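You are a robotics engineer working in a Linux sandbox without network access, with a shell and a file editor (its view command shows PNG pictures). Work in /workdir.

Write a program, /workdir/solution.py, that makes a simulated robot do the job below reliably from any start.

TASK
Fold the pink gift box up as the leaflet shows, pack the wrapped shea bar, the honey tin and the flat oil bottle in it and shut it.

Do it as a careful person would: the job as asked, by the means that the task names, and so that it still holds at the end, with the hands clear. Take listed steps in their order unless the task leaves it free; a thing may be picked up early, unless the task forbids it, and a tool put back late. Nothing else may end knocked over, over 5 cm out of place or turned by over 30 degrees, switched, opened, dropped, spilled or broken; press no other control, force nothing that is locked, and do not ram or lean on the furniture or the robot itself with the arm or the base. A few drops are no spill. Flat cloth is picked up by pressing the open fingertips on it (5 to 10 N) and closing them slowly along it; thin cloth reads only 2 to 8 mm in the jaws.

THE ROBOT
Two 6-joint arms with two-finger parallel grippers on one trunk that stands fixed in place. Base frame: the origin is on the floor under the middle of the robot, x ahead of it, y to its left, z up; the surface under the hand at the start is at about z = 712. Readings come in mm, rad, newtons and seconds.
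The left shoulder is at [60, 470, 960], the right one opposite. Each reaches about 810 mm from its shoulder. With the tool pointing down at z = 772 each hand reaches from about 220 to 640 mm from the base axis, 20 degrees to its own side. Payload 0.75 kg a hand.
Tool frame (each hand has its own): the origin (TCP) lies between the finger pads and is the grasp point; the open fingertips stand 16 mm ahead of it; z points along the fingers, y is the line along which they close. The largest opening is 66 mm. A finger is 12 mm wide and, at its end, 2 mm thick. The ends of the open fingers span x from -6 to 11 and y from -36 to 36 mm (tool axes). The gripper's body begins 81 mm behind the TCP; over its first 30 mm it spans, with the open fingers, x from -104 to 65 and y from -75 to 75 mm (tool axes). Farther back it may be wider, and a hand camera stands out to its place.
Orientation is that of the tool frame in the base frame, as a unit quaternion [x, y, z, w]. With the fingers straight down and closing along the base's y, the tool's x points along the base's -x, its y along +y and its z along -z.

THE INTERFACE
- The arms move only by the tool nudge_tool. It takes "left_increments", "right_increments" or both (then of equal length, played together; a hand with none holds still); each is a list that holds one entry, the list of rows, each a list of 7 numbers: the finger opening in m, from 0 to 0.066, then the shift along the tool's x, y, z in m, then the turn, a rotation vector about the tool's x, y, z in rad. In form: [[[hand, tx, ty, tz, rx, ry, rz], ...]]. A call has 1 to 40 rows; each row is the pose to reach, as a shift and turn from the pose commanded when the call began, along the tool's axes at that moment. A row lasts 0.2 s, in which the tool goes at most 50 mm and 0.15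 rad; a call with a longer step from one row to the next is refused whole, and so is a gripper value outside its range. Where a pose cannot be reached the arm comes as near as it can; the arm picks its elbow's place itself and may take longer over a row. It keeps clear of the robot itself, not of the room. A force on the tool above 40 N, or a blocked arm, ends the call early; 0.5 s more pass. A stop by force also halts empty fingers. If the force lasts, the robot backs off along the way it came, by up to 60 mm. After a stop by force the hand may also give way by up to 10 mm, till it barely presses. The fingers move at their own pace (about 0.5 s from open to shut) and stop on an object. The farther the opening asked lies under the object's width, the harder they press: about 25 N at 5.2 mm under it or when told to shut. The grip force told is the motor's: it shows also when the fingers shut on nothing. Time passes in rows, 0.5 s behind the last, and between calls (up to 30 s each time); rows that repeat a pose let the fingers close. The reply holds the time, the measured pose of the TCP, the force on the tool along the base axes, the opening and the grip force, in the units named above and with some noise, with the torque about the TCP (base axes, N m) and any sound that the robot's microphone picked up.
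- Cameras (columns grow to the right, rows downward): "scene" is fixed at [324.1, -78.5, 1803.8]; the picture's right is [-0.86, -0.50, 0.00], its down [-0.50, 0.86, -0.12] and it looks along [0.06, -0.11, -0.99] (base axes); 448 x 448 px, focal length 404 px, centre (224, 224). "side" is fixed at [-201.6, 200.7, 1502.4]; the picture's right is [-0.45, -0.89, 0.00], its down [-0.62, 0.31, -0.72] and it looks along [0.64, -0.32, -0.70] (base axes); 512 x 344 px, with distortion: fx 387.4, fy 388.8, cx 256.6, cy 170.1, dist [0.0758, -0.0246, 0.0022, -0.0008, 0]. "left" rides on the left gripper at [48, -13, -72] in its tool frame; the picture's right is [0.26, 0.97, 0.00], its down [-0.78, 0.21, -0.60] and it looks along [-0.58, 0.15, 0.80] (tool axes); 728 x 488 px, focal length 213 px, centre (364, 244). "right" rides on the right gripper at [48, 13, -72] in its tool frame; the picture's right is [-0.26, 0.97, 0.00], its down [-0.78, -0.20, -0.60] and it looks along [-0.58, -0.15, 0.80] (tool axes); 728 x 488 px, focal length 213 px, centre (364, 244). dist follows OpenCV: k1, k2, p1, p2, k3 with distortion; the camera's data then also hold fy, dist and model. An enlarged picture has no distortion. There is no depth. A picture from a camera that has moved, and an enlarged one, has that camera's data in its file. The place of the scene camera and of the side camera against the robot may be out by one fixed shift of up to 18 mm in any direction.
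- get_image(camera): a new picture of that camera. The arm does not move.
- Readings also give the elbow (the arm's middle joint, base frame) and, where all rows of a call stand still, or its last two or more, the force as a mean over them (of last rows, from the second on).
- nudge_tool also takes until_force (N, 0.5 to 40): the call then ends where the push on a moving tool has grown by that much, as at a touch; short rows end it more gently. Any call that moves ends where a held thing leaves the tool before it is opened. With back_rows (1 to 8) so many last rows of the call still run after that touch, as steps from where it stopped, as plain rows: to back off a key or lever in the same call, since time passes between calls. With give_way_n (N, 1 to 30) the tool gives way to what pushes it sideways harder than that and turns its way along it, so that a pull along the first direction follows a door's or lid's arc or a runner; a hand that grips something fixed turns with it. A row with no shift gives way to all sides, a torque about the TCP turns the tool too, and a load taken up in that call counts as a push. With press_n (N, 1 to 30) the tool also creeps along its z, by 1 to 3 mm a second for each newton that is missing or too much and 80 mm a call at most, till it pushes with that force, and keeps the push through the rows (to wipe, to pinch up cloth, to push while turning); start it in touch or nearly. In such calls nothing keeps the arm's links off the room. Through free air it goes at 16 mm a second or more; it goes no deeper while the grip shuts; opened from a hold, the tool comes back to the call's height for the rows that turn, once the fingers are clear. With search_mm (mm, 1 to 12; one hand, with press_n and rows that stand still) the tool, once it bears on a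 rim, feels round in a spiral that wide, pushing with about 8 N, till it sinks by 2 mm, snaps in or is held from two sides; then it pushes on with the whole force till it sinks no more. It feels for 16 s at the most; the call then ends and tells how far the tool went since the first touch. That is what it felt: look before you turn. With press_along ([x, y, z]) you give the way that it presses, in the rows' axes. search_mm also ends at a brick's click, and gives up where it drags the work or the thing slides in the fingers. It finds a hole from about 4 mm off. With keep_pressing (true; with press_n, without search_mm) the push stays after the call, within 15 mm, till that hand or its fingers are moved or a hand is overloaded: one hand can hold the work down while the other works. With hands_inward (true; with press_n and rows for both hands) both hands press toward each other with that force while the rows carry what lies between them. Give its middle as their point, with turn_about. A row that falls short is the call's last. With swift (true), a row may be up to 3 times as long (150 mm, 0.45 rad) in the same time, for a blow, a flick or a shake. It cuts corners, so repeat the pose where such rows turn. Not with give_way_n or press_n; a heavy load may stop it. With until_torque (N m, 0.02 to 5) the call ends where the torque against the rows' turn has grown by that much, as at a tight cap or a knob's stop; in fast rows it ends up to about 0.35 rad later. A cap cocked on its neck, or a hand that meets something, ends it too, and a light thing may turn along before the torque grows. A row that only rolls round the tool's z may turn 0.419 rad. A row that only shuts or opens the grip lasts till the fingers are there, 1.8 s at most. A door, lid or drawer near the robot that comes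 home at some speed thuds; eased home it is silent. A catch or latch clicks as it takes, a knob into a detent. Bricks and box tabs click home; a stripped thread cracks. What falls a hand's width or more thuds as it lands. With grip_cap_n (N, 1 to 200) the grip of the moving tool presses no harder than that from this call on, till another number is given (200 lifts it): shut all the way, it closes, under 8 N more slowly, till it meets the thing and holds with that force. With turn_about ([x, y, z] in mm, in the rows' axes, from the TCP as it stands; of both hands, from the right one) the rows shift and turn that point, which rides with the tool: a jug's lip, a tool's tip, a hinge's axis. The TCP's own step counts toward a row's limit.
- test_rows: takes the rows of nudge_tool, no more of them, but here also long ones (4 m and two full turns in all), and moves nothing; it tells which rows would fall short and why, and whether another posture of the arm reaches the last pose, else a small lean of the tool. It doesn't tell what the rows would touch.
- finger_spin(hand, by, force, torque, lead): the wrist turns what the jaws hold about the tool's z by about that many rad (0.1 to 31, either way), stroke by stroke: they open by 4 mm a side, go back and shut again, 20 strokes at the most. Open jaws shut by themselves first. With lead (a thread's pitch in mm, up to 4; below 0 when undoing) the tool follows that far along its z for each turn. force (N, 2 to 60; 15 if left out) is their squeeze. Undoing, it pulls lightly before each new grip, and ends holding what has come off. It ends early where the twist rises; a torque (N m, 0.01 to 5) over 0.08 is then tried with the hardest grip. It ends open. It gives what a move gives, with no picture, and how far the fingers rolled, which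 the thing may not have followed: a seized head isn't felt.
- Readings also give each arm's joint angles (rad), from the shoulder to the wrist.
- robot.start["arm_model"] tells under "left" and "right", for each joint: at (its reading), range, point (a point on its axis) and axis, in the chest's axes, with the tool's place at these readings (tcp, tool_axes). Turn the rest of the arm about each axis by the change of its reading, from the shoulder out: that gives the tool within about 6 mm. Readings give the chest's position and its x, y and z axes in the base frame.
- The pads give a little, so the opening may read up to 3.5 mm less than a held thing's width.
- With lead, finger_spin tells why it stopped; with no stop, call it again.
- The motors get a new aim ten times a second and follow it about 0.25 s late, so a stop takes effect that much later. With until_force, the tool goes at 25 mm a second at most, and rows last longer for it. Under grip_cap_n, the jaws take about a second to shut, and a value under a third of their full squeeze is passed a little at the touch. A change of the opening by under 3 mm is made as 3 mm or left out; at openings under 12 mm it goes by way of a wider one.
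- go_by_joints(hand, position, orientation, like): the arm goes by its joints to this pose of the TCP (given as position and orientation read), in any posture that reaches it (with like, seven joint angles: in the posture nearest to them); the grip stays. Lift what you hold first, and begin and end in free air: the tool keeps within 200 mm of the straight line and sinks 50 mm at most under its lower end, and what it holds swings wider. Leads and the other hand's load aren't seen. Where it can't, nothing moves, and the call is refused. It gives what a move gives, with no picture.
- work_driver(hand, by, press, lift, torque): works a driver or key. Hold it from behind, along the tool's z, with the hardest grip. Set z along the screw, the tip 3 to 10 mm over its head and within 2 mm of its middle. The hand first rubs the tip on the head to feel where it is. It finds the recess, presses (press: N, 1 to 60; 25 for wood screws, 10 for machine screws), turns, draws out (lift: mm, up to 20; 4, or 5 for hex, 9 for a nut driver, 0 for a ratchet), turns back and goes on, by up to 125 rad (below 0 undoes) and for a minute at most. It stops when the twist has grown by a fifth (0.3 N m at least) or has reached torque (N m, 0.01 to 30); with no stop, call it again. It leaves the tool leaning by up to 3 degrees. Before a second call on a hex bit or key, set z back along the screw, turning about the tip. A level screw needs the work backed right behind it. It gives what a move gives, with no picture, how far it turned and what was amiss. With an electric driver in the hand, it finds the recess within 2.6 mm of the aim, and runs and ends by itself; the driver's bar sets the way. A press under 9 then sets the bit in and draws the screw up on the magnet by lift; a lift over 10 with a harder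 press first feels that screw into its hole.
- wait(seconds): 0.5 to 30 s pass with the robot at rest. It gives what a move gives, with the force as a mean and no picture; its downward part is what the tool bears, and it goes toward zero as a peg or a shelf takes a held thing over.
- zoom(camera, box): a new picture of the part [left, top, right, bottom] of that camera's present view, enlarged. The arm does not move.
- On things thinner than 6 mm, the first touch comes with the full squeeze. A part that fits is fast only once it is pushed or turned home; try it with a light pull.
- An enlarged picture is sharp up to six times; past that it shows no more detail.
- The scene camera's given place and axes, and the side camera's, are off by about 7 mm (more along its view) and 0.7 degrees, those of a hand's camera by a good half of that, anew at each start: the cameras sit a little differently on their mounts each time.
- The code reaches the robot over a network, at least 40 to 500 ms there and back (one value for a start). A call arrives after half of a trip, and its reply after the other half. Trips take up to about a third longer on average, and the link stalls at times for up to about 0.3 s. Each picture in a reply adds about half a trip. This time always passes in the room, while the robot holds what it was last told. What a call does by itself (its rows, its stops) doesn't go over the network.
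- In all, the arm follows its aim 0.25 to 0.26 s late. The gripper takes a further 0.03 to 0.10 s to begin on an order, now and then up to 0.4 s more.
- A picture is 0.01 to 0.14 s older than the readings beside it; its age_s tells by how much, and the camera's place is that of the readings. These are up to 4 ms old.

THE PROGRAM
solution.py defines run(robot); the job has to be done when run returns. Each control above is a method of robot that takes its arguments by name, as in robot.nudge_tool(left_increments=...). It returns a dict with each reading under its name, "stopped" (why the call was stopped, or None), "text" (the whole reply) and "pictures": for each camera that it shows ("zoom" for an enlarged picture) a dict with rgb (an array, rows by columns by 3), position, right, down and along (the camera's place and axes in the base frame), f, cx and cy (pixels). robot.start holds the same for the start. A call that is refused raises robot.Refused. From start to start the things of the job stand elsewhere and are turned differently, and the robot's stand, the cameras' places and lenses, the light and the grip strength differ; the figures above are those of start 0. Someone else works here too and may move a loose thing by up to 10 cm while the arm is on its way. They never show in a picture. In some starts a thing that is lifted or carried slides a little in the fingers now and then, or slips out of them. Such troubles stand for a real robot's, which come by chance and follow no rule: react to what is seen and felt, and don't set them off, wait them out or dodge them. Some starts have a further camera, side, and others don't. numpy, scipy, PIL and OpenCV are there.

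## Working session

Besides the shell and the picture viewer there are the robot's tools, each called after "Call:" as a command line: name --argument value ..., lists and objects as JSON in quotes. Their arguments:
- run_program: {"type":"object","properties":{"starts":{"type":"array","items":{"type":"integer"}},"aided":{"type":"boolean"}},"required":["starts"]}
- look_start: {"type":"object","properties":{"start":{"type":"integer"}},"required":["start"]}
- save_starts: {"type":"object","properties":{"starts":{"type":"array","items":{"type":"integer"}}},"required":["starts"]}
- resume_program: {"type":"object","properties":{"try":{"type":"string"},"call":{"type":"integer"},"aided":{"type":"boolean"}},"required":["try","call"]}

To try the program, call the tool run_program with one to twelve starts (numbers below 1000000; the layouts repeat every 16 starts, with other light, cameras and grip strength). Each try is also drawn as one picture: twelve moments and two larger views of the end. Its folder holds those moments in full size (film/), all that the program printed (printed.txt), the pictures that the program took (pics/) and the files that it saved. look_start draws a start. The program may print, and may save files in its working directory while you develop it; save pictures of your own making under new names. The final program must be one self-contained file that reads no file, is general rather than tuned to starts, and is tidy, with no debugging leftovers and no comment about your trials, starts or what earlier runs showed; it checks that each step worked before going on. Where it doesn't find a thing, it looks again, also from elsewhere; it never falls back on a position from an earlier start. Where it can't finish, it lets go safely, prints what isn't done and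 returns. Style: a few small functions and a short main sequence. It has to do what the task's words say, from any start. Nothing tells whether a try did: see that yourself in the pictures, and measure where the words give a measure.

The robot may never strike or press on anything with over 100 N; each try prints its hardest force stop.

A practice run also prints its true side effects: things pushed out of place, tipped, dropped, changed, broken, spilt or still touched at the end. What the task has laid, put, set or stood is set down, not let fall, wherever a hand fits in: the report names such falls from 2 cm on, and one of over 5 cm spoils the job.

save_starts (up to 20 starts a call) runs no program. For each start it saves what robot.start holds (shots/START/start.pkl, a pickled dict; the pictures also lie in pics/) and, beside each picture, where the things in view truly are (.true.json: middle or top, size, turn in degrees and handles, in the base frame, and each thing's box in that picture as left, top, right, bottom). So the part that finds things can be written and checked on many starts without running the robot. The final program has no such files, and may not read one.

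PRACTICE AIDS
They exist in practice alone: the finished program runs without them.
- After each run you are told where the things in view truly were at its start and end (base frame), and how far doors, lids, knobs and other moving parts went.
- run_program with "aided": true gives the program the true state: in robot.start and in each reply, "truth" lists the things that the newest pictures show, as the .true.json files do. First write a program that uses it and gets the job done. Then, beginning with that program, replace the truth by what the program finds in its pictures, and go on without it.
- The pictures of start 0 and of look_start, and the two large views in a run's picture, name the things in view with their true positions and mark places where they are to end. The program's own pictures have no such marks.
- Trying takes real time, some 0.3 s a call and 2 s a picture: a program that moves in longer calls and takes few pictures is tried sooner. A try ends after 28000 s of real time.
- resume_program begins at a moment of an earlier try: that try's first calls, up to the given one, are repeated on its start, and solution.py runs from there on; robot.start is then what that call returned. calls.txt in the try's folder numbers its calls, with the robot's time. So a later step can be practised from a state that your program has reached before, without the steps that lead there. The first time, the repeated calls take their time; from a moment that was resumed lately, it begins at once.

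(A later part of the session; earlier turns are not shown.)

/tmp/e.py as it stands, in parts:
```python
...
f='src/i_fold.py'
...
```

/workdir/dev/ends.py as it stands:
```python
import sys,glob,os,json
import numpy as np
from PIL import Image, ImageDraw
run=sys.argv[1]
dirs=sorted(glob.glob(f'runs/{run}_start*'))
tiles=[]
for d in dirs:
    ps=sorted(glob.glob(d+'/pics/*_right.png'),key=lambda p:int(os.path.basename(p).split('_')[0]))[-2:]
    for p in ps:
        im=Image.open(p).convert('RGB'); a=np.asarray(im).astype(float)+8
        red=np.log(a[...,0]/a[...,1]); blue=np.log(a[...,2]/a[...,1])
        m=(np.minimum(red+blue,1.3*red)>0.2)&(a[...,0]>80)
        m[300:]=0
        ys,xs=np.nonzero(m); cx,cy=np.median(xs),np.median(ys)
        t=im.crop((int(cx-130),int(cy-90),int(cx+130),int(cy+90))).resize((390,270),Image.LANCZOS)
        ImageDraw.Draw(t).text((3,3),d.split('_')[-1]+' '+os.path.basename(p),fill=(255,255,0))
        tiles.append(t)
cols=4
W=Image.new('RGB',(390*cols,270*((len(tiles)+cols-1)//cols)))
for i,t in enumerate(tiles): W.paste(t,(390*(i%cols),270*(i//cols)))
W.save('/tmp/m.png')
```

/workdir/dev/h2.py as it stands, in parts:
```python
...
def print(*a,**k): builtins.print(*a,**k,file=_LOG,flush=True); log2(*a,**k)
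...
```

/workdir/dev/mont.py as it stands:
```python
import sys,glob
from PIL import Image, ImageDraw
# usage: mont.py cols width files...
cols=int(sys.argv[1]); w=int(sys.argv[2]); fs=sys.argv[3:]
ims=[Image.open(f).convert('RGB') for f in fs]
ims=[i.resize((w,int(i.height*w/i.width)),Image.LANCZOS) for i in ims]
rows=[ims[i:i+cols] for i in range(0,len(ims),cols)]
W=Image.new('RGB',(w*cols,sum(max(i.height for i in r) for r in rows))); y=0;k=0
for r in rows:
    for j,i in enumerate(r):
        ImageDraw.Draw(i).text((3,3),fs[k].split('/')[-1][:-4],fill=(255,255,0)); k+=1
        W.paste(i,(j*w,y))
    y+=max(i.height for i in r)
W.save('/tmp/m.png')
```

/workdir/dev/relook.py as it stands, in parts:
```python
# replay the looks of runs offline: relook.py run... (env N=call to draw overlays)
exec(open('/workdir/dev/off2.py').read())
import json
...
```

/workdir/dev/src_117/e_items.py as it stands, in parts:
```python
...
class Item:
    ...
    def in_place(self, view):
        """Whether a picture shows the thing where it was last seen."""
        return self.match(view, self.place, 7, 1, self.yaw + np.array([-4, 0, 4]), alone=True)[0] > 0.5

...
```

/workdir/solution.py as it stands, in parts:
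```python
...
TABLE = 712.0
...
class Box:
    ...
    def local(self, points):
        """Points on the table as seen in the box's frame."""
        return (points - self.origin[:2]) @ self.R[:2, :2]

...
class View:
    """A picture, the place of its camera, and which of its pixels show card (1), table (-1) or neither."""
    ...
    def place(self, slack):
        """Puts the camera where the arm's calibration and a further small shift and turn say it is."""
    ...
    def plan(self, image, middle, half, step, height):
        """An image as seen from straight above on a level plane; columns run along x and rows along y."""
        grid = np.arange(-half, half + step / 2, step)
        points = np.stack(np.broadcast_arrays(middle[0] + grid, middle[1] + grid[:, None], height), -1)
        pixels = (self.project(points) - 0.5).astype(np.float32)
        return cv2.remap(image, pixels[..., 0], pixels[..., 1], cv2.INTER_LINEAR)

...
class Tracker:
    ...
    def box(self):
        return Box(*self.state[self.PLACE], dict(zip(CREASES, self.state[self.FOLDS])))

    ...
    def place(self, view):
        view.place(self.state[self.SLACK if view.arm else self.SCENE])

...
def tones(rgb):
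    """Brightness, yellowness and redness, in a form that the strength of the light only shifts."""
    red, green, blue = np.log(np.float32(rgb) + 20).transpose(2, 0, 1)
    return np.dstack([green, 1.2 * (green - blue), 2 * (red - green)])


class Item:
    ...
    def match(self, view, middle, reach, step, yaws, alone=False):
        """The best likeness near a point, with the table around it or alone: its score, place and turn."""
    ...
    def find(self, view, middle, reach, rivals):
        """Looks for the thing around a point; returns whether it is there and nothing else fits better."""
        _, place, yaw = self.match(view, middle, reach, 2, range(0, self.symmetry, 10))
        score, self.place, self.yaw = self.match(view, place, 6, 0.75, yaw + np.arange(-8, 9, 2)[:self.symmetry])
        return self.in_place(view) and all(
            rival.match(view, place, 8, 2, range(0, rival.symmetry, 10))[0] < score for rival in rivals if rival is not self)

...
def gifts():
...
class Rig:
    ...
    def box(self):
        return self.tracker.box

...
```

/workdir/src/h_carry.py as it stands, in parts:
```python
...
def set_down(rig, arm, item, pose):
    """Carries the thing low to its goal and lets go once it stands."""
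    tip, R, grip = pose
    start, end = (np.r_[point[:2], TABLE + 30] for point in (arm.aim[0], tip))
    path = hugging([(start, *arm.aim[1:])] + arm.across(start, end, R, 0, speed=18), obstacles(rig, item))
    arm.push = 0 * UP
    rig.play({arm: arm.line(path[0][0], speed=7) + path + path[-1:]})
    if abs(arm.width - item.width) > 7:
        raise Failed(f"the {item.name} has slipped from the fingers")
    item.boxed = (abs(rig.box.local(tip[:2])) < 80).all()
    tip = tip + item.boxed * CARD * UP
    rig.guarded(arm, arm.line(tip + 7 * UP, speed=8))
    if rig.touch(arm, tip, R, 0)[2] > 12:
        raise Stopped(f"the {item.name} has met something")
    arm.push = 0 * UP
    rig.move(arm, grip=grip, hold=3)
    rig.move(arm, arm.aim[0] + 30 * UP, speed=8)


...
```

View /workdir/runs/119_start144/film.png

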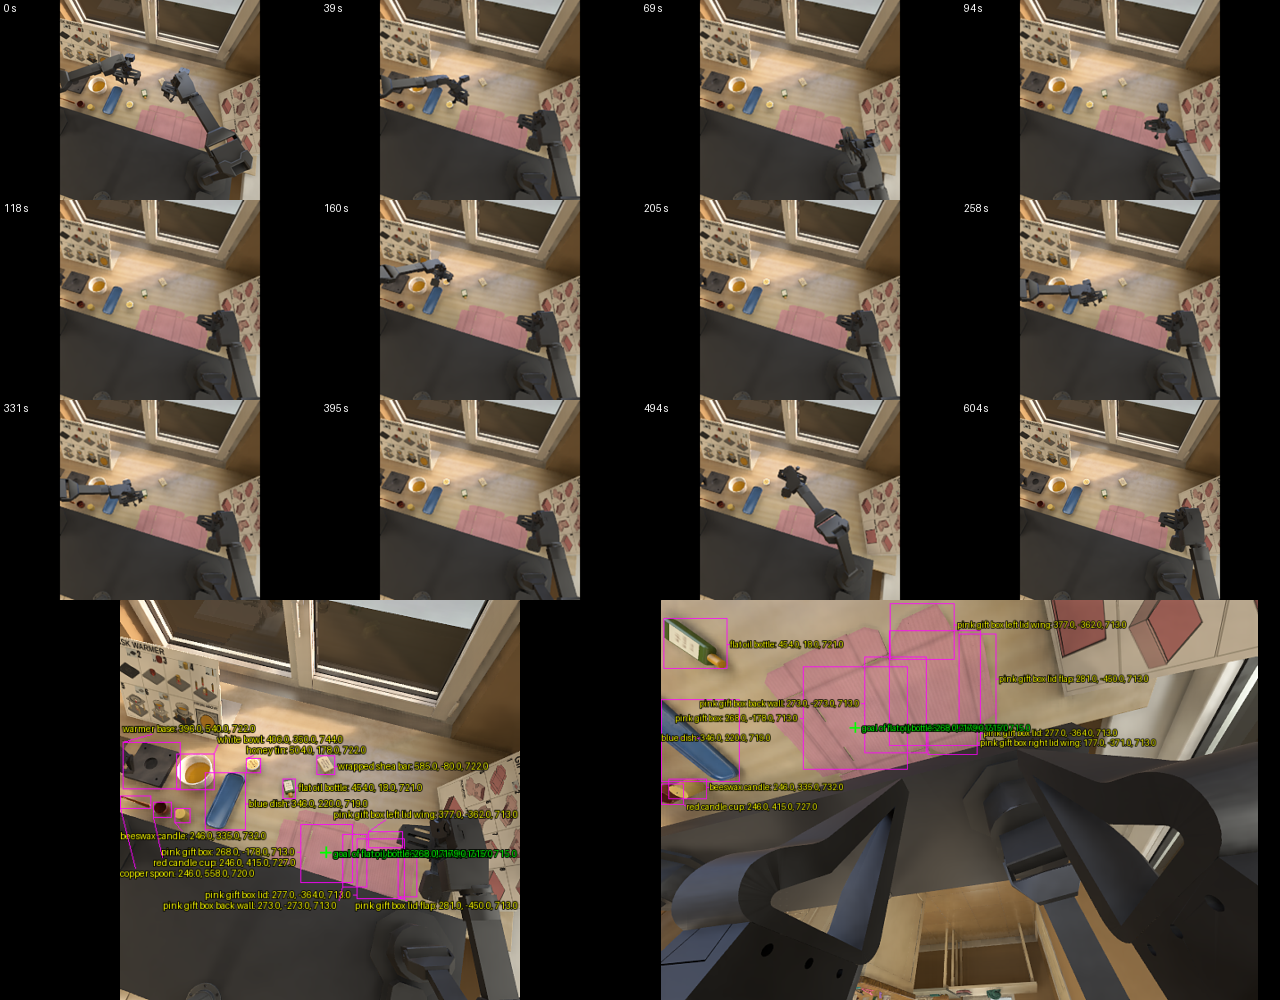

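```bash
cd /workdir && cat src/e_items.py
```

```text
# ---- Seeing the gifts ------------------------------------------------------------------------------------------------

def oblong(left, right, low, high):
    return np.array([(left, low), (right, low), (right, high), (left, high)], float)


def disc(radius):
    return radius * np.array([along(a) for a in range(0, 360, 10)])


def tones(rgb):
    """Brightness, yellowness and redness, in a form that the strength of the light only shifts."""
    red, green, blue = np.log(np.float32(rgb) + 20).transpose(2, 0, 1)
    return np.dstack([green, 1.2 * (green - blue), 2 * (red - green)])


class Item:
    """A thing to pack: how its top looks (x runs across the grip), its slot in the box, and where it was last seen."""

    def __init__(self, name, slot, symmetry, outline, *patches):
        self.name, self.slot, self.symmetry, self.outline, self.patches = name, slot, symmetry, outline, patches
        self.width, self.radius = np.ptp(outline[:, 0]), np.linalg.norm(outline, axis=1).max() + 2
        self.place, self.yaw, self.boxed = None, 0.0, False

    def likeness(self, yaw, step):
        """A drawing of the thing on the table, with pixels that many mm wide."""
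        half = int(self.radius / step)
        rgb = np.full((6 * half + 3, 6 * half + 3, 3), (150, 133, 108), np.float32)
        for outline, colour in self.patches:
            rgb[drawn([(outline @ spin(UP, yaw)[:2, :2].T / step + half + 0.5) * 3], rgb.shape[:2]) > 0] = colour
        return cv2.GaussianBlur(tones(cv2.resize(rgb, (2 * half + 1,) * 2, interpolation=cv2.INTER_AREA)), (0, 0), 1 / step)

    def match(self, view, middle, reach, step, yaws, alone=False):
        """The best likeness near a point, with the table around it or alone: its score, place and turn."""
        seen, found = view.plan(view.rgb, middle, reach + step * int(self.radius / step), step, TABLE + 20), []
        seen = cv2.GaussianBlur(tones(seen), (0, 0), 1 / step)
        for yaw in yaws:
            likeness = self.likeness(yaw, step)
            mask = drawn([1.08 * self.outline @ spin(UP, yaw)[:2, :2].T / step + len(likeness) / 2], likeness.shape[:2])
            scores = cv2.matchTemplate(seen, likeness, cv2.TM_CCOEFF_NORMED, mask=mask if alone else None)
            _, score, _, at = cv2.minMaxLoc(np.nan_to_num(scores, posinf=0))
            found.append((score, *(middle[:2] - reach + step * np.array(at)), yaw))
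        score, x, y, yaw = max(found)
        return score, np.array([x, y]), yaw

    def find(self, view, middle, reach, rivals):
        """Looks for the thing around a point; returns whether it is there and nothing else fits better."""
        _, place, yaw = self.match(view, middle, reach, 2, range(0, self.symmetry, 10))
        score, self.place, self.yaw = self.match(view, place, 6, 0.75, yaw + np.arange(-8, 9, 2)[:self.symmetry])
        return self.in_place(view) and all(
            rival.match(view, place, 8, 2, range(0, rival.symmetry, 10))[0] < score for rival in rivals if rival is not self)

    def in_place(self, view):
        """Whether a picture shows the thing where it was last seen."""
        return self.match(view, self.place, 7, 1, self.yaw + np.array([-4, 0, 4]), alone=True)[0] > 0.5

    def footprint(self):
        return self.outline @ spin(UP, self.yaw)[:2, :2].T + self.place


def gifts():
    bar, tin, bottle, ink = oblong(-20, 20, -31, 31), disc(25.5), oblong(-18, 18, -35, 35), (165, 150, 110)
    return [
        Item("honey tin", (1, -26), 1, tin, (tin, (175, 170, 165)), (disc(22.5), (220, 190, 105)),
             (disc(13), (200, 170, 95))),
        Item("flat oil bottle", (-43, 25), 360, bottle, (oblong(-17.5, 17.5, -35, 20), (70, 100, 50)),
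             (oblong(-14, 14, -26, 11), (205, 200, 175)), (oblong(-8, 8, 21, 35), (195, 145, 50))),
        Item("wrapped shea bar", (41, 28), 180, bar, (bar, (215, 200, 155)), (oblong(-2.5, 2.5, -26, 26), ink),
             (oblong(7, 11, -15, 15), ink), (oblong(-11, -7, -15, 15), ink))]
```

```bash
cd /workdir && P=runs/119_start144/pics; python3 dev/mont.py 3 520 $P/047_zoom.png $P/075_zoom.png $P/078_right.png $P/082_left.png $P/084_zoom.png $P/087_right.png; cat src/d_sight.py | sed -n 1,90p; sed -n 1,45p src/g_look.py; grep -n "def overview" -A22 src/f_rig.py; grep -n "def picture" -A16 src/f_rig.py
```

```text
# ---- Seeing the box --------------------------------------------------------------------------------------------------

def drawn(outlines, shape):
    """A mask of what the outlines cover."""
    mask = np.zeros(shape, np.uint8)
    for outline in outlines:
        cv2.fillPoly(mask, [np.round((np.clip(outline, -9999, 9999) - 0.5) * 8).astype(np.int32)], 1, shift=3)
    return mask


def sample(image, pixels):
    return map_coordinates(image, [pixels[..., 1] - 0.5, pixels[..., 0] - 0.5], order=1, mode="nearest")


def past_deck(eye, rays):
    """Whether rays from a camera go down clear of the robot's deck."""
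    return rays[..., 0] * (eye[2] - DECK[1]) > np.minimum(rays[..., 2], 0) * (eye[0] - DECK[0])


class View:
    """A picture, the place of its camera, and which of its pixels show card (1), table (-1) or neither."""

    def __init__(self, picture, arm=None):
        self.rgb, self.f, self.centre = picture["rgb"], picture["f"], np.array([picture["cx"], picture["cy"]])
        self.given = np.array(picture["position"], float), np.column_stack([picture[k] for k in ("right", "down", "along")])
        self.arm, self.reading = arm, arm and (arm.read, arm.q)
        logs = np.log(cv2.GaussianBlur(self.rgb.astype(np.float32), (0, 0), 0.7) + 8)
        red, blue = logs[..., 0] - logs[..., 1], logs[..., 2] - logs[..., 1]
        self.hue = np.dstack([red, blue])
        self.light, self.pink = logs[..., 0], np.minimum(red + blue, 1.3 * red)
        self.pink[(self.rgb[..., 0] > 252) & (self.rgb[..., 1] < 245) & (blue > -0.05)] += 0.12  # card in the sun
        self.place(np.zeros(6))
        rays = np.dstack([*np.indices(red.shape)[::-1] - self.centre[:, None, None], np.full(red.shape, self.f)])
        self.free = (1 - drawn([FINGERS] if arm else [], red.shape)) * past_deck(self.position, rays @ self.axes.T)
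        card = (self.pink > 0.14) & (self.light > np.log(70))
        table = (self.pink < 0.1) & (blue < 0) & (self.light > np.log(100)) & (self.rgb[..., 1] < 250)
        self.evidence = (card.astype(np.float32) - table) * self.free
        slope = cv2.GaussianBlur(np.hypot(*np.gradient(logs[..., 1])), (0, 0), 1.2)
        self.lines = np.pad((np.minimum(10 * slope, 1) * self.free)[1:-1, 1:-1], 1)

    def place(self, slack):
        """Puts the camera where the arm's calibration and a further small shift and turn say it is."""
        self.position, self.axes = self.given
        if self.arm:
            (p, R), (true_p, self.tool) = self.reading[0], self.arm.corrected(*self.reading)
            self.position = true_p + self.tool @ ((self.position - p) @ R + self.arm.error[12:15])
            self.axes = self.tool @ turn(self.arm.error[15:]) @ R.T @ self.axes
        self.position, self.axes = self.position + slack[:3], turn(slack[3:]) @ self.axes

    def project(self, points):
        ahead = (points - self.position) @ self.axes
        return self.centre + self.f * ahead[..., :2] / np.maximum(ahead[..., 2:], 5)

    def plan(self, image, middle, half, step, height):
        """An image as seen from straight above on a level plane; columns run along x and rows along y."""
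        grid = np.arange(-half, half + step / 2, step)
        points = np.stack(np.broadcast_arrays(middle[0] + grid, middle[1] + grid[:, None], height), -1)
        pixels = (self.project(points) - 0.5).astype(np.float32)
        return cv2.remap(image, pixels[..., 0], pixels[..., 1], cv2.INTER_LINEAR)

    def bare(self, spots, radius):
        """Whether the table around each spot is in the picture and has nothing but its own hue."""
        hues = np.array([self.plan(self.hue, spot, radius, 4, TABLE) for spot in spots])
        shown = [self.plan(np.float32(self.free), spot, radius + 12, 4, TABLE).all() for spot in spots]
        return ((abs(hues - np.median(hues, axis=(0, 1, 2))).max(3) > 0.16).mean((1, 2)) < 0.02) & shown

    def shadow(self, box):
        """The pixels that a box covers."""
        return drawn([self.project(face) for face in box.faces()], self.pink.shape)

    def mismatch(self, box):
        """The share of table seen where the panels around the base should be, and of card seen around the box."""
        covered = self.shadow(box)
        inside = self.evidence[covered > drawn([self.project(box.faces()[0])], covered.shape)]
        around = self.evidence[cv2.dilate(covered, np.ones((17, 17))) > cv2.dilate(covered, np.ones((5, 5)))]
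        return (inside < 0).sum() / max(1, (inside > 0).sum()), (around > 0).sum() / max(1, around.size)

    def edges(self, pixels, normals, reach):
        """How far along each normal the card ends, and whether such an end was found."""
        steps = np.arange(-reach - 3, reach + 3.1, 0.5)
        lines = pixels[:, None] + steps[:, None] * normals[:, None]
        pink, light, free = (sample(image, lines) for image in (self.pink, self.light, self.free))
        ends = (pink[:, :-12] > 0.14) & (pink[:, 12:] < 0.14) & (light[:, 12:] > light[:, :-12] - 0.6)
        slope = pink[:, 4:-8] - pink[:, 8:-4]
        merit = slope * ends * free[:, 12:] * free[:, :-12] / (1 + (steps[6:-6] / reach) ** 2 / 2)
        rows, best = np.arange(len(pixels)), np.clip(merit.argmax(1), 1, merit.shape[1] - 2)
        a, b, c = (slope[rows, best + k] for k in (-1, 0, 1))
        nudge = np.clip(0.25 * (a - c) / np.minimum(a - 2 * b + c, -1e-6), -0.5, 0.5)


# ---- Looking ---------------------------------------------------------------------------------------------------------

LEANS = np.array([lean(side, tilt, roll) for tilt in (0, 20, 40) for side in range(0, 360, 45 if tilt else 360)
                  for roll in range(0, 360, 30)])


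def outlook(arm, target, far, swing, tilt, roll):
    """The pose from which a hand's camera sees a target from that far, above its fingers."""
    R = lean(azimuth(arm.points[1] - target) + swing, tilt, roll)
    return target - R @ (far * unit([-0.08, 0, 1]) + arm.eye), R, 0


def in_sight(arm, eye, points):
    """For each lean of the hand, the share of the points that show above the fingers."""
    x, y, z = ((points - eye) @ LEANS).T
    rise = (0.97 * x - 0.26 * arm.side * y) / np.maximum(z, 1)
    return np.mean((-0.38 < rise) & (rise < 0.2) & (abs(y) < 1.2 * z) & past_deck(eye, points - eye)[:, None], axis=0)


def outlooks(rig, arm, wanted, around, slant=0 * UP):
    """Poses within reach that show the wanted points at about that slant, and many of those around; the best first."""
    effort, rated = 0.1 * np.linalg.norm(turn_of(arm.aim[1].T @ LEANS), axis=1), []
    for far, x, y in product((400, 340, 280), (0, -0.3, 0.3), (0, -0.3, 0.3)):
        eye = wanted.mean(0) + far * unit(UP + slant + [x, y, 0])
        merits = 2 * in_sight(arm, eye, wanted) + 1.5 * in_sight(arm, eye, around) - effort
        merits -= 3 * abs(slant[:2] @ [x, y]) + 0.3 * np.hypot(x, y) + far / 600
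        rated += [(merit, (eye - R @ arm.eye, R, 0)) for merit, R in zip(merits, LEANS)]
    return (pose for _, pose in sorted(rated, key=lambda entry: -entry[0])
            if arm.stretch(pose) < 0.97 and gap([pose], [rig.other(arm).aim]) > 50 and arm.room([pose]) > 0.1)


def view_of(rig, arm, wanted, around, slant=0 * UP, choice=0):
    """Takes a picture of the wanted points from the best pose, or from a later choice."""
    poses = list(islice(outlooks(rig, arm, wanted, around, slant), choice + 1))
    if not poses:
        raise Failed(f"the {arm.name} camera cannot be brought there")
    rig.travel(arm, *poses[-1])
    return rig.picture(arm)


def find_box(rig):
    """Searches the whole table for the box, with the scene camera and, failing that, with the hands' cameras."""
    for arm in (None, rig.right, rig.left):
153:    def overview(self, x, y, half):
154-        """An enlarged picture of a part of the table from the scene camera, with the hands out of its way."""
155-        self.park(*self.arms)
156-        size = self.scene.rgb.shape[0]
157-        half = min(half * self.scene.f / (self.scene.position[2] - TABLE), size / 2)
158-        corner = np.clip(self.scene.project(np.array([x, y, TABLE])) - half, 0, size - 2 * half)
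159-        reply = self.call("zoom", camera="scene", box=[int(edge) for edge in (*corner, *(corner + 2 * half))])
160-        view = View(reply["pictures"]["zoom"])
161-        self.tracker.place(view)
162-        return view
150:    def picture(self, arm):
151-        return View(self.call("get_image", camera=arm.name)["pictures"][arm.name], arm)
152-
153-    def overview(self, x, y, half):
154-        """An enlarged picture of a part of the table from the scene camera, with the hands out of its way."""
155-        self.park(*self.arms)
156-        size = self.scene.rgb.shape[0]
157-        half = min(half * self.scene.f / (self.scene.position[2] - TABLE), size / 2)
158-        corner = np.clip(self.scene.project(np.array([x, y, TABLE])) - half, 0, size - 2 * half)
159-        reply = self.call("zoom", camera="scene", box=[int(edge) for edge in (*corner, *(corner + 2 * half))])
160-        view = View(reply["pictures"]["zoom"])
161-        self.tracker.place(view)
162-        return view
```

View /tmp/m.png

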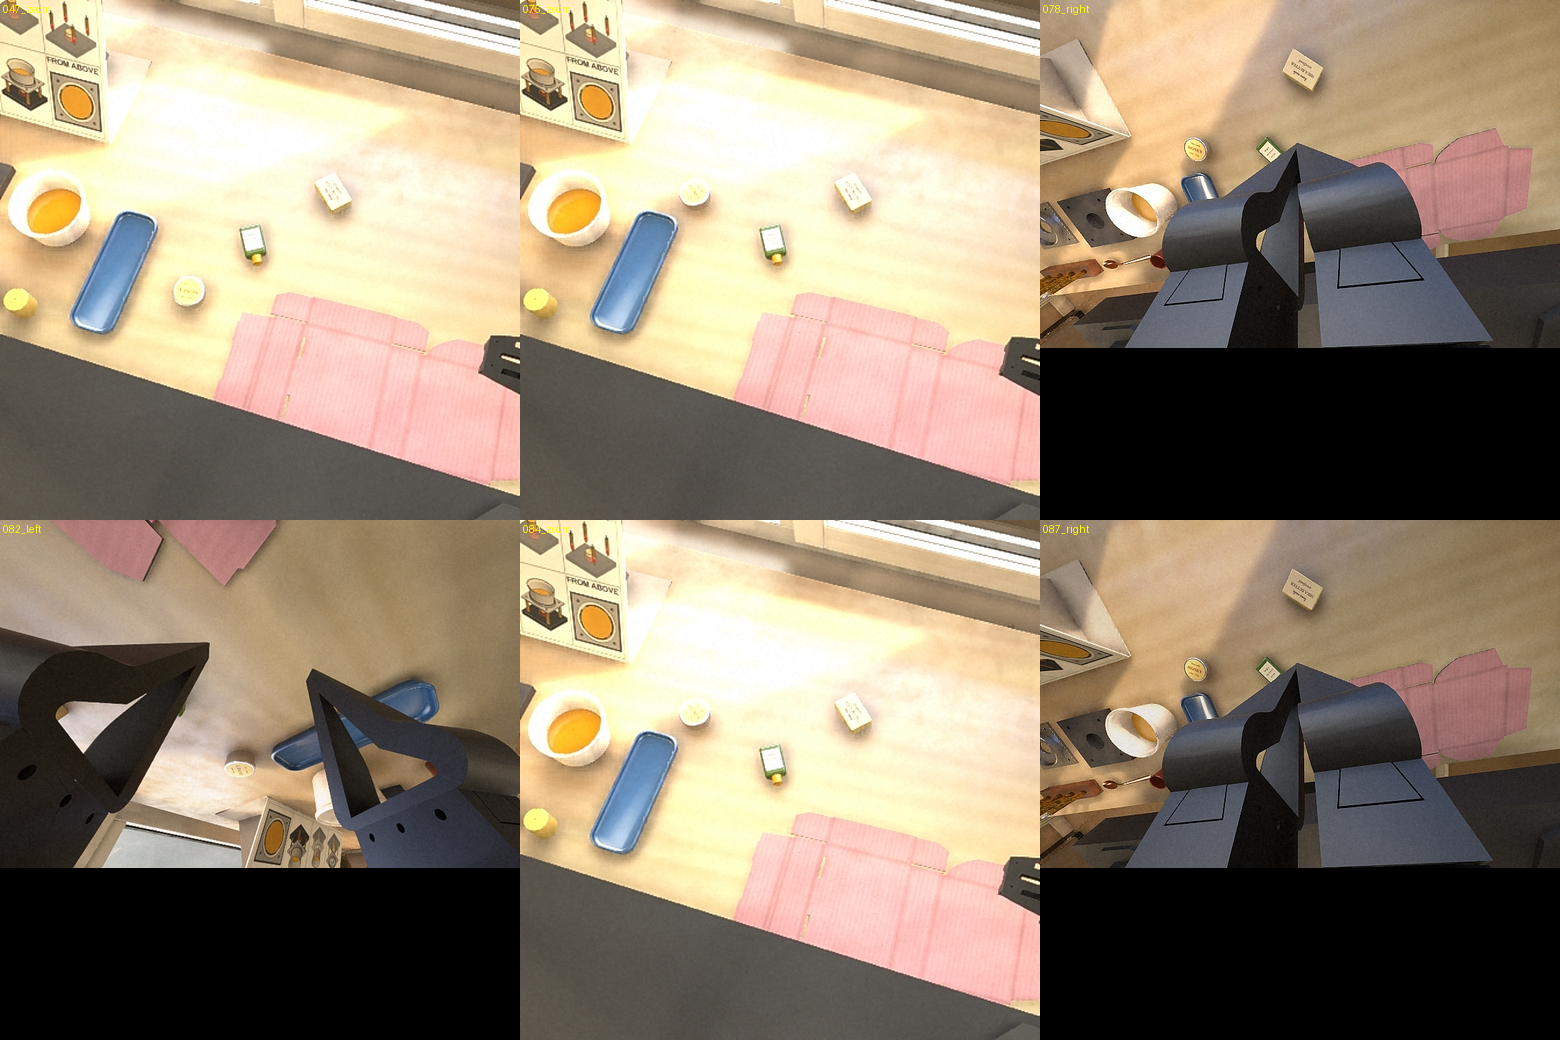

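```bash
cd /workdir && grep -n "def pack" -B30 -A32 src/i_fold.py | sed -n 1,90p; cat > /tmp/c.py <<'E'
import sys,glob,json,os
sys.path.insert(0,'/workdir')
import numpy as np, cv2
from PIL import Image
import solution as S
from multiprocessing import Pool
def load(f):
    j=json.load(open(f[:-4]+'.json')); j['rgb']=np.array(Image.open(f).convert('RGB')); return j
def one(f):
    v=S.View(load(f)); items=S.gifts(); out=[]
    for it in items:
        ok=it.find(v,np.array([450,10]),320,items)
        seen=cv2.GaussianBlur(S.tones(v.plan(v.rgb,it.place,int(it.radius)+4,1,S.TABLE+20)),(0,0),1)
        rgb=v.plan(v.rgb,it.place,int(it.radius)+4,1,S.TABLE+20)
        sc=it.match(v,it.place,6,0.75,[it.yaw])[0]
        out.append(f"{it.name[-6:]} {int(ok)} {it.place.round()} s{sc:.2f} c{np.linalg.norm(seen.std((0,1))):.3f} sat{(rgb[...,1]>250).mean():.2f}")
    return f[5:]+' | '+' | '.join(out)
fs=['runs/119_start144/pics/047_zoom.png','runs/119_start144/pics/075_zoom.png']
for d in sorted(glob.glob('runs/11[78]_start*'))+sorted(glob.glob('runs/10[0-9]_start*'))[-22:]:
    z=sorted(glob.glob(d+'/pics/0[4-9]?_zoom.png'))
    fs+=z[:1]
with Pool(4) as p:
    for l in p.imap(one,fs): print(l)
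E
time timeout 100 python3 /tmp/c.py
```

```text
385-    raise Failed("the lid does not stay up")
386-
387-
388-def on_lid(box, back, lid, r, off):
389-    """A point that far off the lid's outer face, r from its crease."""
390-    return box.on("lid", [0, 119.5 + r, -off], {"back": back, "lid": lid})[0]
391-
392-
393-def push_lid(rig, path):
394-    """Reaches behind the lid with the right hand and pushes it along a path."""
395-    rig.travel(rig.right, *path[0])
396-    rig.guarded(rig.right, path)
397-
398-
399-def restore_back(rig):
400-    """Stands the back wall up against its ears again, so that its crease takes."""
401-    hold_base(rig)
402-    lift_lid(rig)
403-    box = rig.box
404-    low = max(box.angles["back"] - 15, 6.5), max(box.angles["lid"] - 5, 0)
405-    stages = through([(*low, 190, 6, 42), (*low, 160, 6, 42), (*low, 113, 6, 42),
406-                      (45, 5, 85, 6, 50), (70, 7, 45, 5, 52), (92, 8, 15, 4, 48)], (3, 4, 4, 4, 4))
407-    path = [(on_lid(box, *place), lean(azimuth(box.way(0, 1)), tilt, 180), 66) for *place, tilt in stages]
408-    push_lid(rig, path)
409-    rig.call("wait", seconds=3)
410-    rig.play({rig.right: path[:2:-1]})
411-    rig.withdraw(rig.right)
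412-    check_back(rig, 42)
413-
414-
415:def packed(box, item, slack):
416-    """Whether a thing was set down near its slot and lies clear of where the lid's wings and flap come down."""
417-    x, y = box.local(item.footprint()).T
418-    near = item.boxed and np.linalg.norm(box.local(item.place) - item.slot) < slack
419-    return near and abs(x).max() < 75 and -58 < y.min() and y.max() < 70
420-
421-
422:def pack(rig):
423-    """Sets the things in their slots one by one, until all are seen there."""
424-    for _ in range(9):
425-        view = find_items(rig)
426-        if all(packed(rig.box, item, 25) for item in rig.items):
427-            return
428-        outside = [item for item in rig.items if not packed(rig.box, item, 11)]
429-        item = min(outside, key=lambda item: np.linalg.norm(item.place - rig.box.origin[:2]))
430-        box = look_after(rig, rig.left, LAST_PLACE)
431-        relocate(rig, view, item, [(box.at(*item.slot)[:2], box.yaw)])
432-    raise Failed(f"the {outside[0].name} is not in its place")
433-
434-
435-def brace_front(rig, box):
436-    """Sets the left fingertips against the front wall, so that the box cannot slide away from a push on its lid."""
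437-    out = box.way(0, -1)
438-    tip, R, grip = rig.left.best_roll([(box.at(0, -73, 38), spin(np.cross(out, UP), -42) @ axes(-UP, out), 0)])[0]
439-    rig.travel(rig.left, tip + 15 * out, R, grip)
440-    rig.move(rig.left, tip, speed=3, hold=1)
441-
442-
443-def astride(box, back, lid, r=61, off=2, tilt=None, width=66):
444-    """One fingertip on the lid; unless told otherwise, the other stands behind the back wall and keeps it from giving."""
445-    out = box.way(0, 1)
446-    return straddling(on_lid(box, back, lid, r, off), out, axes(-UP, -out), -(tilt or 97 - lid), width)
447-
448-
449-def swing_lid(rig, box):
450-    """Swings the lid over the box, with the back wall first if the lid is bent so far that its wings would hit the ears."""
451-    low = max(box.angles["back"] - 13, 24), max(box.angles["lid"] - 5, 0)
452-    if box.angles["lid"] < 20:
453-        stages = [(*low, 165, 6, 42, 66), (*low, 113, 6, 42, 66), (45, 8, 95, 6, 48, 66), (70, 20, 66, 4, 50, 66),
454-                  (90, 40, 61, 2, 50, 66)]
119_start144/pics/047_zoom.png | ey tin 1 [347.  99.] s0.53 c0.196 sat0.45 | bottle 1 [455.  27.] s0.57 c0.269 sat0.31 | ea bar 0 [210. 277.] s0.45 c0.377 sat0.00
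119_start144/pics/075_zoom.png | ey tin 1 [348.  56.] s0.53 c0.031 sat1.00 | bottle 1 [455.  27.] s0.57 c0.270 sat0.30 | ea bar 0 [210. 276.] s0.46 c0.379 sat0.00
117_start139/pics/049_zoom.png | ey tin 1 [356. 107.] s0.78 c0.239 sat0.00 | bottle 1 [499.  63.] s0.79 c0.352 sat0.00 | ea bar 1 [243.  17.] s0.85 c0.172 sat0.00
117_start140/pics/053_zoom.png | ey tin 1 [332. 199.] s0.74 c0.226 sat0.19 | bottle 1 [524. 195.] s0.77 c0.268 sat0.07 | ea bar 1 [641. 101.] s0.70 c0.215 sat0.00
117_start141/pics/046_zoom.png | ey tin 1 [467.  17.] s0.80 c0.207 sat0.00 | bottle 1 [497. 112.] s0.86 c0.255 sat0.00 | ea bar 1 [592.  79.] s0.84 c0.169 sat0.00
117_start142/pics/046_zoom.png | ey tin 1 [276. 169.] s0.86 c0.263 sat0.00 | bottle 1 [537. 199.] s0.83 c0.256 sat0.00 | ea bar 1 [581.  56.] s0.81 c0.181 sat0.00
117_start143/pics/052_zoom.png | ey tin 1 [253. 135.] s0.83 c0.257 sat0.00 | bottle 1 [453. 139.] s0.78 c0.268 sat0.00 | ea bar 1 [566. 125.] s0.88 c0.187 sat0.00
118_start144/pics/047_zoom.png | ey tin 1 [347.  99.] s0.53 c0.196 sat0.45 | bottle 1 [455.  27.] s0.57 c0.269 sat0.31 | ea bar 0 [210. 278.] s0.45 c0.377 sat0.00
118_start145/pics/057_zoom.png | ey tin 1 [327.  25.] s0.86 c0.260 sat0.00 | bottle 1 [465.  82.] s0.84 c0.266 sat0.00 | ea bar 1 [492. -41.] s0.86 c0.183 sat0.00
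118_start146/pics/049_zoom.png | ey tin 1 [278. 153.] s0.77 c0.248 sat0.00 | bottle 1 [362. 177.] s0.86 c0.284 sat0.02 | ea bar 1 [517. 180.] s0.85 c0.213 sat0.00
118_start147/pics/049_zoom.png | ey tin 1 [343. 136.] s0.86 c0.330 sat0.00 | bottle 1 [495.  94.] s0.75 c0.266 sat0.00 | ea bar 1 [578.  27.] s0.84 c0.191 sat0.00
118_start148/pics/049_zoom.png | ey tin 1 [267. 147.] s0.80 c0.256 sat0.00 | bottle 1 [396. 166.] s0.85 c0.280 sat0.06 | ea bar 1 [598. 108.] s0.85 c0.192 sat0.00
103_start123/pics/049_zoom.png | ey tin 1 [332. 115.] s0.81 c0.236 sat0.00 | bottle 1 [476.  71.] s0.77 c0.345 sat0.00 | ea bar 1 [217.  26.] s0.81 c0.198 sat0.00
104_start124/pics/054_zoom.png | ey tin 1 [311. 205.] s0.80 c0.281 sat0.01 | bottle 1 [498. 198.] s0.69 c0.293 sat0.00 | ea bar 1 [612. 107.] s0.63 c0.228 sat0.00
104_start125/pics/049_zoom.png | ey tin 1 [461.  33.] s0.79 c0.241 sat0.00 | bottle 1 [492. 127.] s0.84 c0.282 sat0.00 | ea bar 1 [586.  94.] s0.85 c0.206 sat0.00
104_start126/pics/049_zoom.png | ey tin 1 [301. 174.] s0.73 c0.258 sat0.00 | bottle 1 [564. 203.] s0.85 c0.286 sat0.00 | ea bar 1 [606.  59.] s0.78 c0.206 sat0.00
104_start127/pics/051_zoom.png | ey tin 1 [268. 136.] s0.80 c0.255 sat0.00 | bottle 1 [463. 140.] s0.83 c0.261 sat0.00 | ea bar 1 [577. 125.] s0.84 c0.199 sat0.00
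104_start128/pics/046_zoom.png | ey tin 1 [330.  88.] s0.87 c0.284 sat0.00 | bottle 1 [439.  19.] s0.78 c0.266 sat0.00 | ea bar 1 [572. -79.] s0.78 c0.192 sat0.00
104_start129/pics/057_zoom.png | ey tin 1 [343.  13.] s0.87 c0.255 sat0.00 | bottle 1 [481.  71.] s0.85 c0.258 sat0.00 | ea bar 1 [509. -50.] s0.87 c0.174 sat0.00
104_start130/pics/046_zoom.png | ey tin 1 [284. 156.] s0.66 c0.208 sat0.26 | bottle 1 [366. 181.] s0.81 c0.277 sat0.09 | ea bar 1 [522. 185.] s0.74 c0.213 sat0.23
104_start131/pics/046_zoom.png | ey tin 1 [348. 165.] s0.83 c0.245 sat0.00 | bottle 1 [502. 121.] s0.87 c0.276 sat0.01 | ea bar 1 [588.  53.] s0.86 c0.185 sat0.00
104_start132/pics/049_zoom.png | ey tin 1 [271. 170.] s0.80 c0.276 sat0.00 | bottle 1 [401. 185.] s0.86 c0.292 sat0.00 | ea bar 1 [603. 125.] s0.71 c0.211 sat0.00
104_start133/pics/058_zoom.png | ey tin 1 [326.  58.] s0.80 c0.279 sat0.00 | bottle 1 [499. 145.] s0.79 c0.280 sat0.00 | ea bar 1 [412. 114.] s0.80 c0.221 sat0.00
105_start125/pics/049_zoom.png | ey tin 1 [461.  33.] s0.79 c0.241 sat0.00 | bottle 1 [492. 127.] s0.84 c0.281 sat0.00 | ea bar 1 [586.  94.] s0.85 c0.206 sat0.00
105_start129/pics/057_zoom.png | ey tin 1 [343.  13.] s0.87 c0.255 sat0.00 | bottle 1 [481.  71.] s0.85 c0.258 sat0.00 | ea bar 1 [509. -50.] s0.87 c0.174 sat0.00
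105_start133/pics/057_zoom.png | ey tin 1 [326.  58.] s0.80 c0.278 sat0.00 | bottle 1 [499. 145.] s0.79 c0.279 sat0.00 | ea bar 1 [412. 114.] s0.80 c0.222 sat0.00
109_start134/pics/051_zoom.png | ey tin 1 [307. 201.] s0.79 c0.255 sat0.00 | bottle 1 [591.  91.] s0.87 c0.291 sat0.00 | ea bar 1 [404. 190.] s0.89 c0.195 sat0.00
109_start135/pics/053_zoom.png | ey tin 1 [320.  87.] s0.79 c0.241 sat0.00 | bottle 1 [556. 127.] s0.84 c0.274 sat0.02 | ea bar 1 [469.  63.] s0.87 c0.180 sat0.00
109_start136/pics/052_zoom.png | ey tin 1 [611. 210.] s0.85 c0.265 sat0.00 | bottle 1 [331.  36.] s0.86 c0.277 sat0.00 | ea bar 1 [475.  22.] s0.84 c0.191 sat0.00
109_start137/pics/052_zoom.png | ey tin 1 [571. -89.] s0.81 c0.260 sat0.00 | bottle 1 [615.  82.] s0.82 c0.287 sat0.00 | ea bar 1 [357. 127.] s0.78 c0.302 sat0.00
109_start138/pics/052_zoom.png | ey tin 1 [241.  63.] s0.82 c0.273 sat0.00 | bottle 1 [584.  65.] s0.76 c0.244 sat0.00 | ea bar 1 [388. 124.] s0.87 c0.200 sat0.00
real	0m28.909s
user	0m55.787s
sys	0m0.850s
```

```bash
cd /workdir && cat > /tmp/e.py <<'E'
import sys; sys.path.insert(0,'/workdir/dev')
def sub(f,a,b):
    s=open(f).read(); assert s.count(a)==1,(f,a,s.count(a)); open(f,'w').write(s.replace(a,b))
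sub('src/e_items.py','''        return self.in_place(view) and all(
''','''        contrast = np.linalg.norm(tones(view.plan(view.rgb, self.place, self.radius + 4, 1, TABLE + 20)).std((0, 1)))
        return contrast > 0.08 and self.in_place(view) and all(
''')
sub('src/e_items.py','returns whether it is there and nothing else fits better."""','returns whether it stands out there and nothing else fits better."""')
sub('src/h_carry.py','''    item.boxed = (abs(rig.box.local(tip[:2])) < 80).all()
''','''    item.place, item.boxed = tip[:2], (abs(rig.box.local(tip[:2])) < 80).all()
''')
E
python3 /tmp/e.py && cat src/*.py > solution.py && cat > /tmp/c2.py <<'E'
import sys,glob,json,os
sys.path.insert(0,'/workdir')
import numpy as np, cv2
from PIL import Image
import solution as S
from multiprocessing import Pool
def load(f):
    j=json.load(open(f[:-4]+'.json')); j['rgb']=np.array(Image.open(f).convert('RGB')); return j
def one(f):
    v=S.View(load(f)); items=S.gifts(); out=[]
    for it in items:
        ok=it.find(v,np.array([450,10]),320,items)
        c=np.linalg.norm(S.tones(v.plan(v.rgb,it.place,it.radius+4,1,S.TABLE+20)).std((0,1)))
        out.append(f"{it.name[-6:]} {int(ok)} {it.place.round()} c{c:.3f}")
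    return f[5:]+' | '+' | '.join(out)
fs=['runs/119_start144/pics/'+n+'.png' for n in ('047_zoom','075_zoom','078_right','056_right','049_left','052_left')]
with Pool(4) as p:
    for l in p.imap(one,fs): print(l)
E
python3 /tmp/c2.py
```

```text
119_start144/pics/047_zoom.png | ey tin 1 [347.  99.] c0.201 | bottle 1 [455.  27.] c0.277 | ea bar 0 [210. 277.] c0.387
119_start144/pics/075_zoom.png | ey tin 0 [348.  56.] c0.032 | bottle 1 [455.  27.] c0.277 | ea bar 0 [210. 276.] c0.388
119_start144/pics/078_right.png | ey tin 1 [497. 180.] c0.320 | bottle 1 [470.  26.] c0.408 | ea bar 1 [596. -71.] c0.220
119_start144/pics/056_right.png | ey tin 0 [408. 143.] c0.371 | bottle 1 [470.  26.] c0.412 | ea bar 1 [596. -71.] c0.222
119_start144/pics/049_left.png | ey tin 1 [342.  95.] c0.281 | bottle 1 [440.  17.] c0.347 | ea bar 0 [128. 322.] c0.064
119_start144/pics/052_left.png | ey tin 0 [148.  13.] c0.441 | bottle 1 [448.  39.] c0.282 | ea bar 1 [562. -73.] c0.198
```

Call:
run_program --starts '[144]' --aided true

```text
start 144: the program ran to its end; ended at 2706 s after 979 calls; force stops 0; side effects: none; picture: runs/120_start144/film.png
truly, at the start (base frame, mm): pink gift box middle [268.0, -178.0, 713.0], turned -177.0 degrees; wrapped shea bar middle [585.0, -80.0, 722.0], turned 46.0 degrees; pink gift box inside top [268.0, -179.0, 715.0], turned -177.0 degrees; honey tin middle [344.0, 89.0, 722.0], turned 95.0 degrees; flat oil bottle middle [454.0, 18.0, 721.0], turned 121.0 degrees; blue dish middle [346.0, 220.0, 719.0], turned 0.0 degrees; pink gift box left front ear middle [374.0, -75.0, 713.0], turned to -0.0 degrees (shut 90.0, open 0.0); pink gift box inner wall middle [261.0, -28.0, 713.0], turned to 0.0 degrees (shut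 90.0, open 0.0); pink gift box left side middle [379.0, -172.0, 713.0], turned to 0.0 degrees (shut 90.0, open 0.0); pink gift box left back ear middle [383.0, -268.0, 713.0], turned to 0.0 degrees (shut 90.0, open 0.0); pink gift box wall top middle [262.0, -55.0, 713.0], turned to -0.0 degrees (shut 90.0, open 0.0); pink gift box back wall middle [273.0, -273.0, 713.0], turned to -0.0 degrees (shut 90.0, open 0.0); pink gift box front wall middle [264.0, -82.0, 713.0], turned to -0.0 degrees (shut 90.0, open 0.0); pink gift box left lid wing middle [377.0, -362.0, 713.0], turned to 0.0 degrees (shut 90.0, open 0.0); pink gift box lid middle [277.0, -364.0, 713.0], turned to -0.0 degrees (shut 90.0, open 0.0); white bowl middle [406.0, 350.0, 744.0], turned 0.0 degrees
truly, at the end (base frame, mm): pink gift box middle [370.0, -13.0, 713.0], turned 178.0 degrees; wrapped shea bar middle [329.0, -41.0, 725.0], turned 86.0 degrees; pink gift box inside top [370.0, -14.0, 715.0], turned 178.0 degrees; honey tin middle [367.0, 13.0, 725.0], turned 154.0 degrees; flat oil bottle middle [412.0, -39.0, 724.0], turned -1.0 degrees; beeswax candle middle [246.0, 335.0, 732.0], turned 0.0 degrees; red candle cup middle [246.0, 415.0, 727.0], turned 0.0 degrees; white bowl middle [406.0, 350.0, 744.0], turned 0.0 degrees; copper spoon middle [246.0, 558.0, 720.0], turned 90.0 degrees; warmer base middle [396.0, 540.0, 722.0], turned -90.0 degrees; blue dish middle [346.0, 220.0, 719.0], turned 0.0 degrees; leaflet middle [441.0, -645.0, 845.0], turned -164.0 degrees; pink gift box right back ear middle [307.0, -79.0, 738.0], turned to 89.4 degrees (shut 90.0, open 0.0); pink gift box back wall middle [367.0, -85.0, 738.0], turned to 87.3 degrees (shut 90.0, open 0.0); pink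 gift box wall top middle [372.0, 56.0, 762.0], turned to 86.4 degrees (shut 90.0, open 0.0); pink gift box right front ear middle [315.0, 58.0, 738.0], turned to 89.6 degrees (shut 90.0, open 0.0)
truly, parts that move: pink gift box left front ear turns from 90 (shut) to 0 (open) degrees: -0 at the start, -17.2 to 152.6 on the way, 89.6 at the end; pink gift box inner wall turns from 90 (shut) to 0 (open) degrees: 0 at the start, 0 to 132.5 on the way, 92.8 at the end; pink gift box left side turns from 90 (shut) to 0 (open) degrees: 0 at the start, 0 to 142.3 on the way, 89.3 at the end; pink gift box left back ear turns from 90 (shut) to 0 (open) degrees: 0 at the start, -17.2 to 152 on the way, 89.4 at the end; pink gift box wall top turns from 90 (shut) to 0 (open) degrees: -0 at the start, -0.3 to 89.9 on the way, 86.4 at the end; pink gift box back wall turns from 90 (shut) to 0 (open) degrees: -0 at the start, -3.7 to 90.6 on the way, 87.3 at the end; pink gift box front wall turns from 90 (shut) to 0 (open) degrees: -0 at the start, -0.2 to 90.6 on the way, 89.4 at the end; pink gift box left lid wing turns from 90 (shut) to 0 (open) degrees: 0 at the start, 0 to 162 on the way, 91.4 at the end
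Trouble packing the gifts: the wrapped shea bar is not in the fingers
The box is folded, packed and shut.
```

```bash
cd /workdir && cp solution.py dev/solution_120.py && python3 dev/ends.py 120 && cp /tmp/m.png /tmp/m1.png; cd runs/120_start144; ls pics | grep png | awk -F_ '$1+0>780' | sort -n | tr '\n' ' '; ls; grep -n "zoom" calls.txt | tail -14
```

```text
782_right.png 784_right.png 786_right.png 788_right.png 800_right.png 803_right.png 818_right.png 821_right.png 837_right.png 840_right.png 842_right.png 844_right.png 855_right.png 858_right.png 874_right.png 876_right.png 882_zoom.png 884_left.png 887_right.png 890_left.png 893_right.png 904_zoom.png 906_left.png 908_left.png 912_left.png 915_right.png 924_zoom.png 926_left.png 929_right.png 932_left.png 935_right.png 948_zoom.png 950_left.png 954_left.png 956_left.png 971_zoom.png 973_left.png 977_right.png 990_zoom.png 992_right.png 994_right.png 997_right.png 1000_right.png 1004_left.png 1043_right.png 1046_right.png calls.txt
film
film.png
pics
printed.txt
solution.py
7:7 19.7 s zoom
34:34 105.2 s zoom
56:56 165.0 s zoom
78:78 226.1 s zoom
818:818 2212.9 s zoom
840:840 2278.1 s zoom
859:859 2339.0 s zoom
883:883 2407.9 s zoom
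905:905 2475.0 s zoom
924:924 2537.5 s zoom
```

View /workdir/runs/120_start144/film.png

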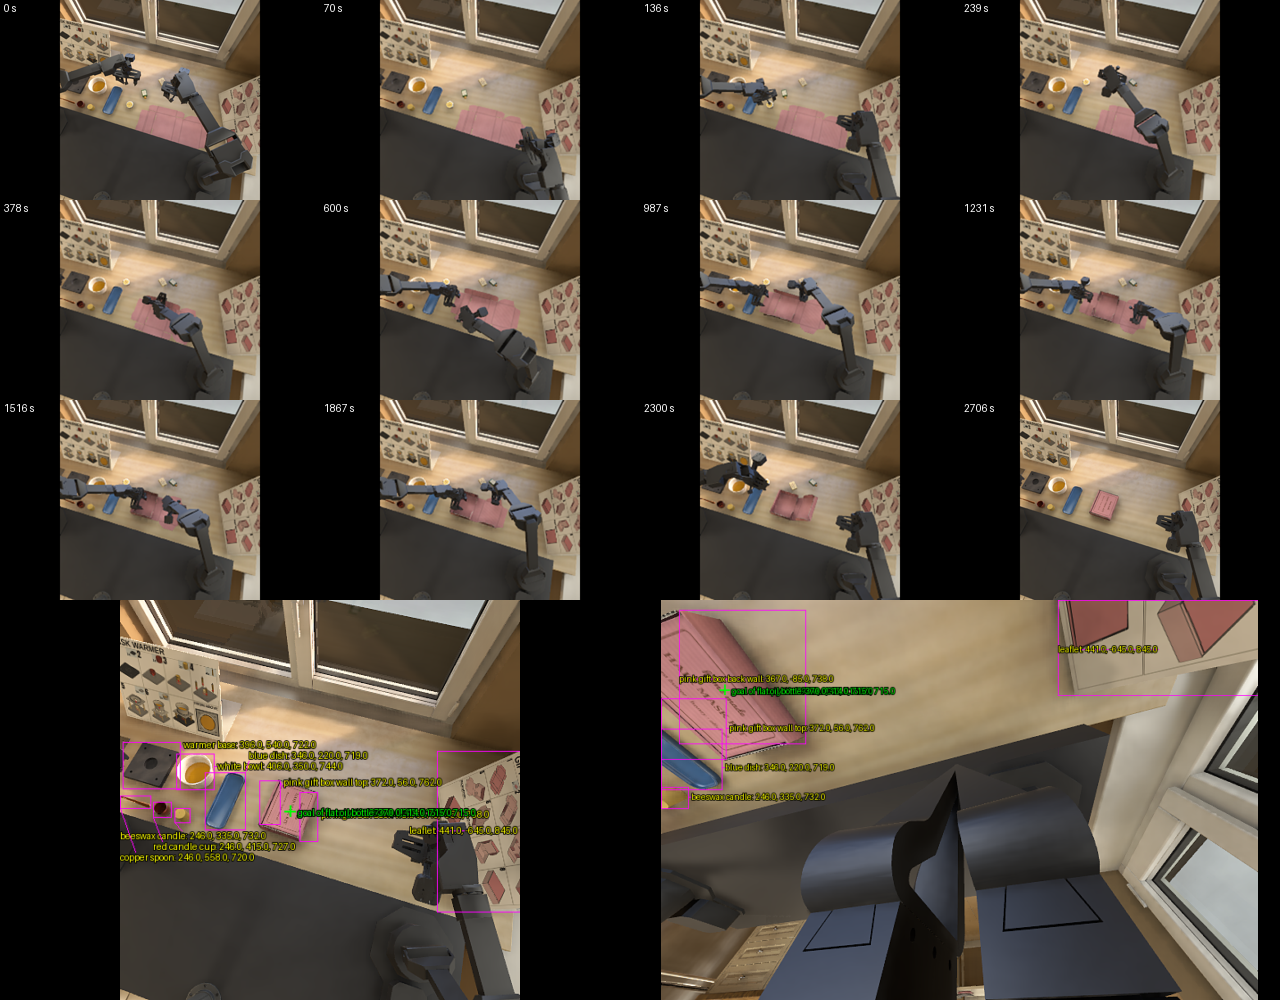

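```bash
cd /workdir && P=runs/120_start144/pics; python3 dev/mont.py 4 400 $P/924_zoom.png $P/926_left.png $P/929_right.png $P/932_left.png $P/935_right.png $P/948_zoom.png $P/950_left.png $P/954_left.png $P/956_left.png $P/971_zoom.png $P/1043_right.png $P/1046_right.png
```

```text
(no output)
```

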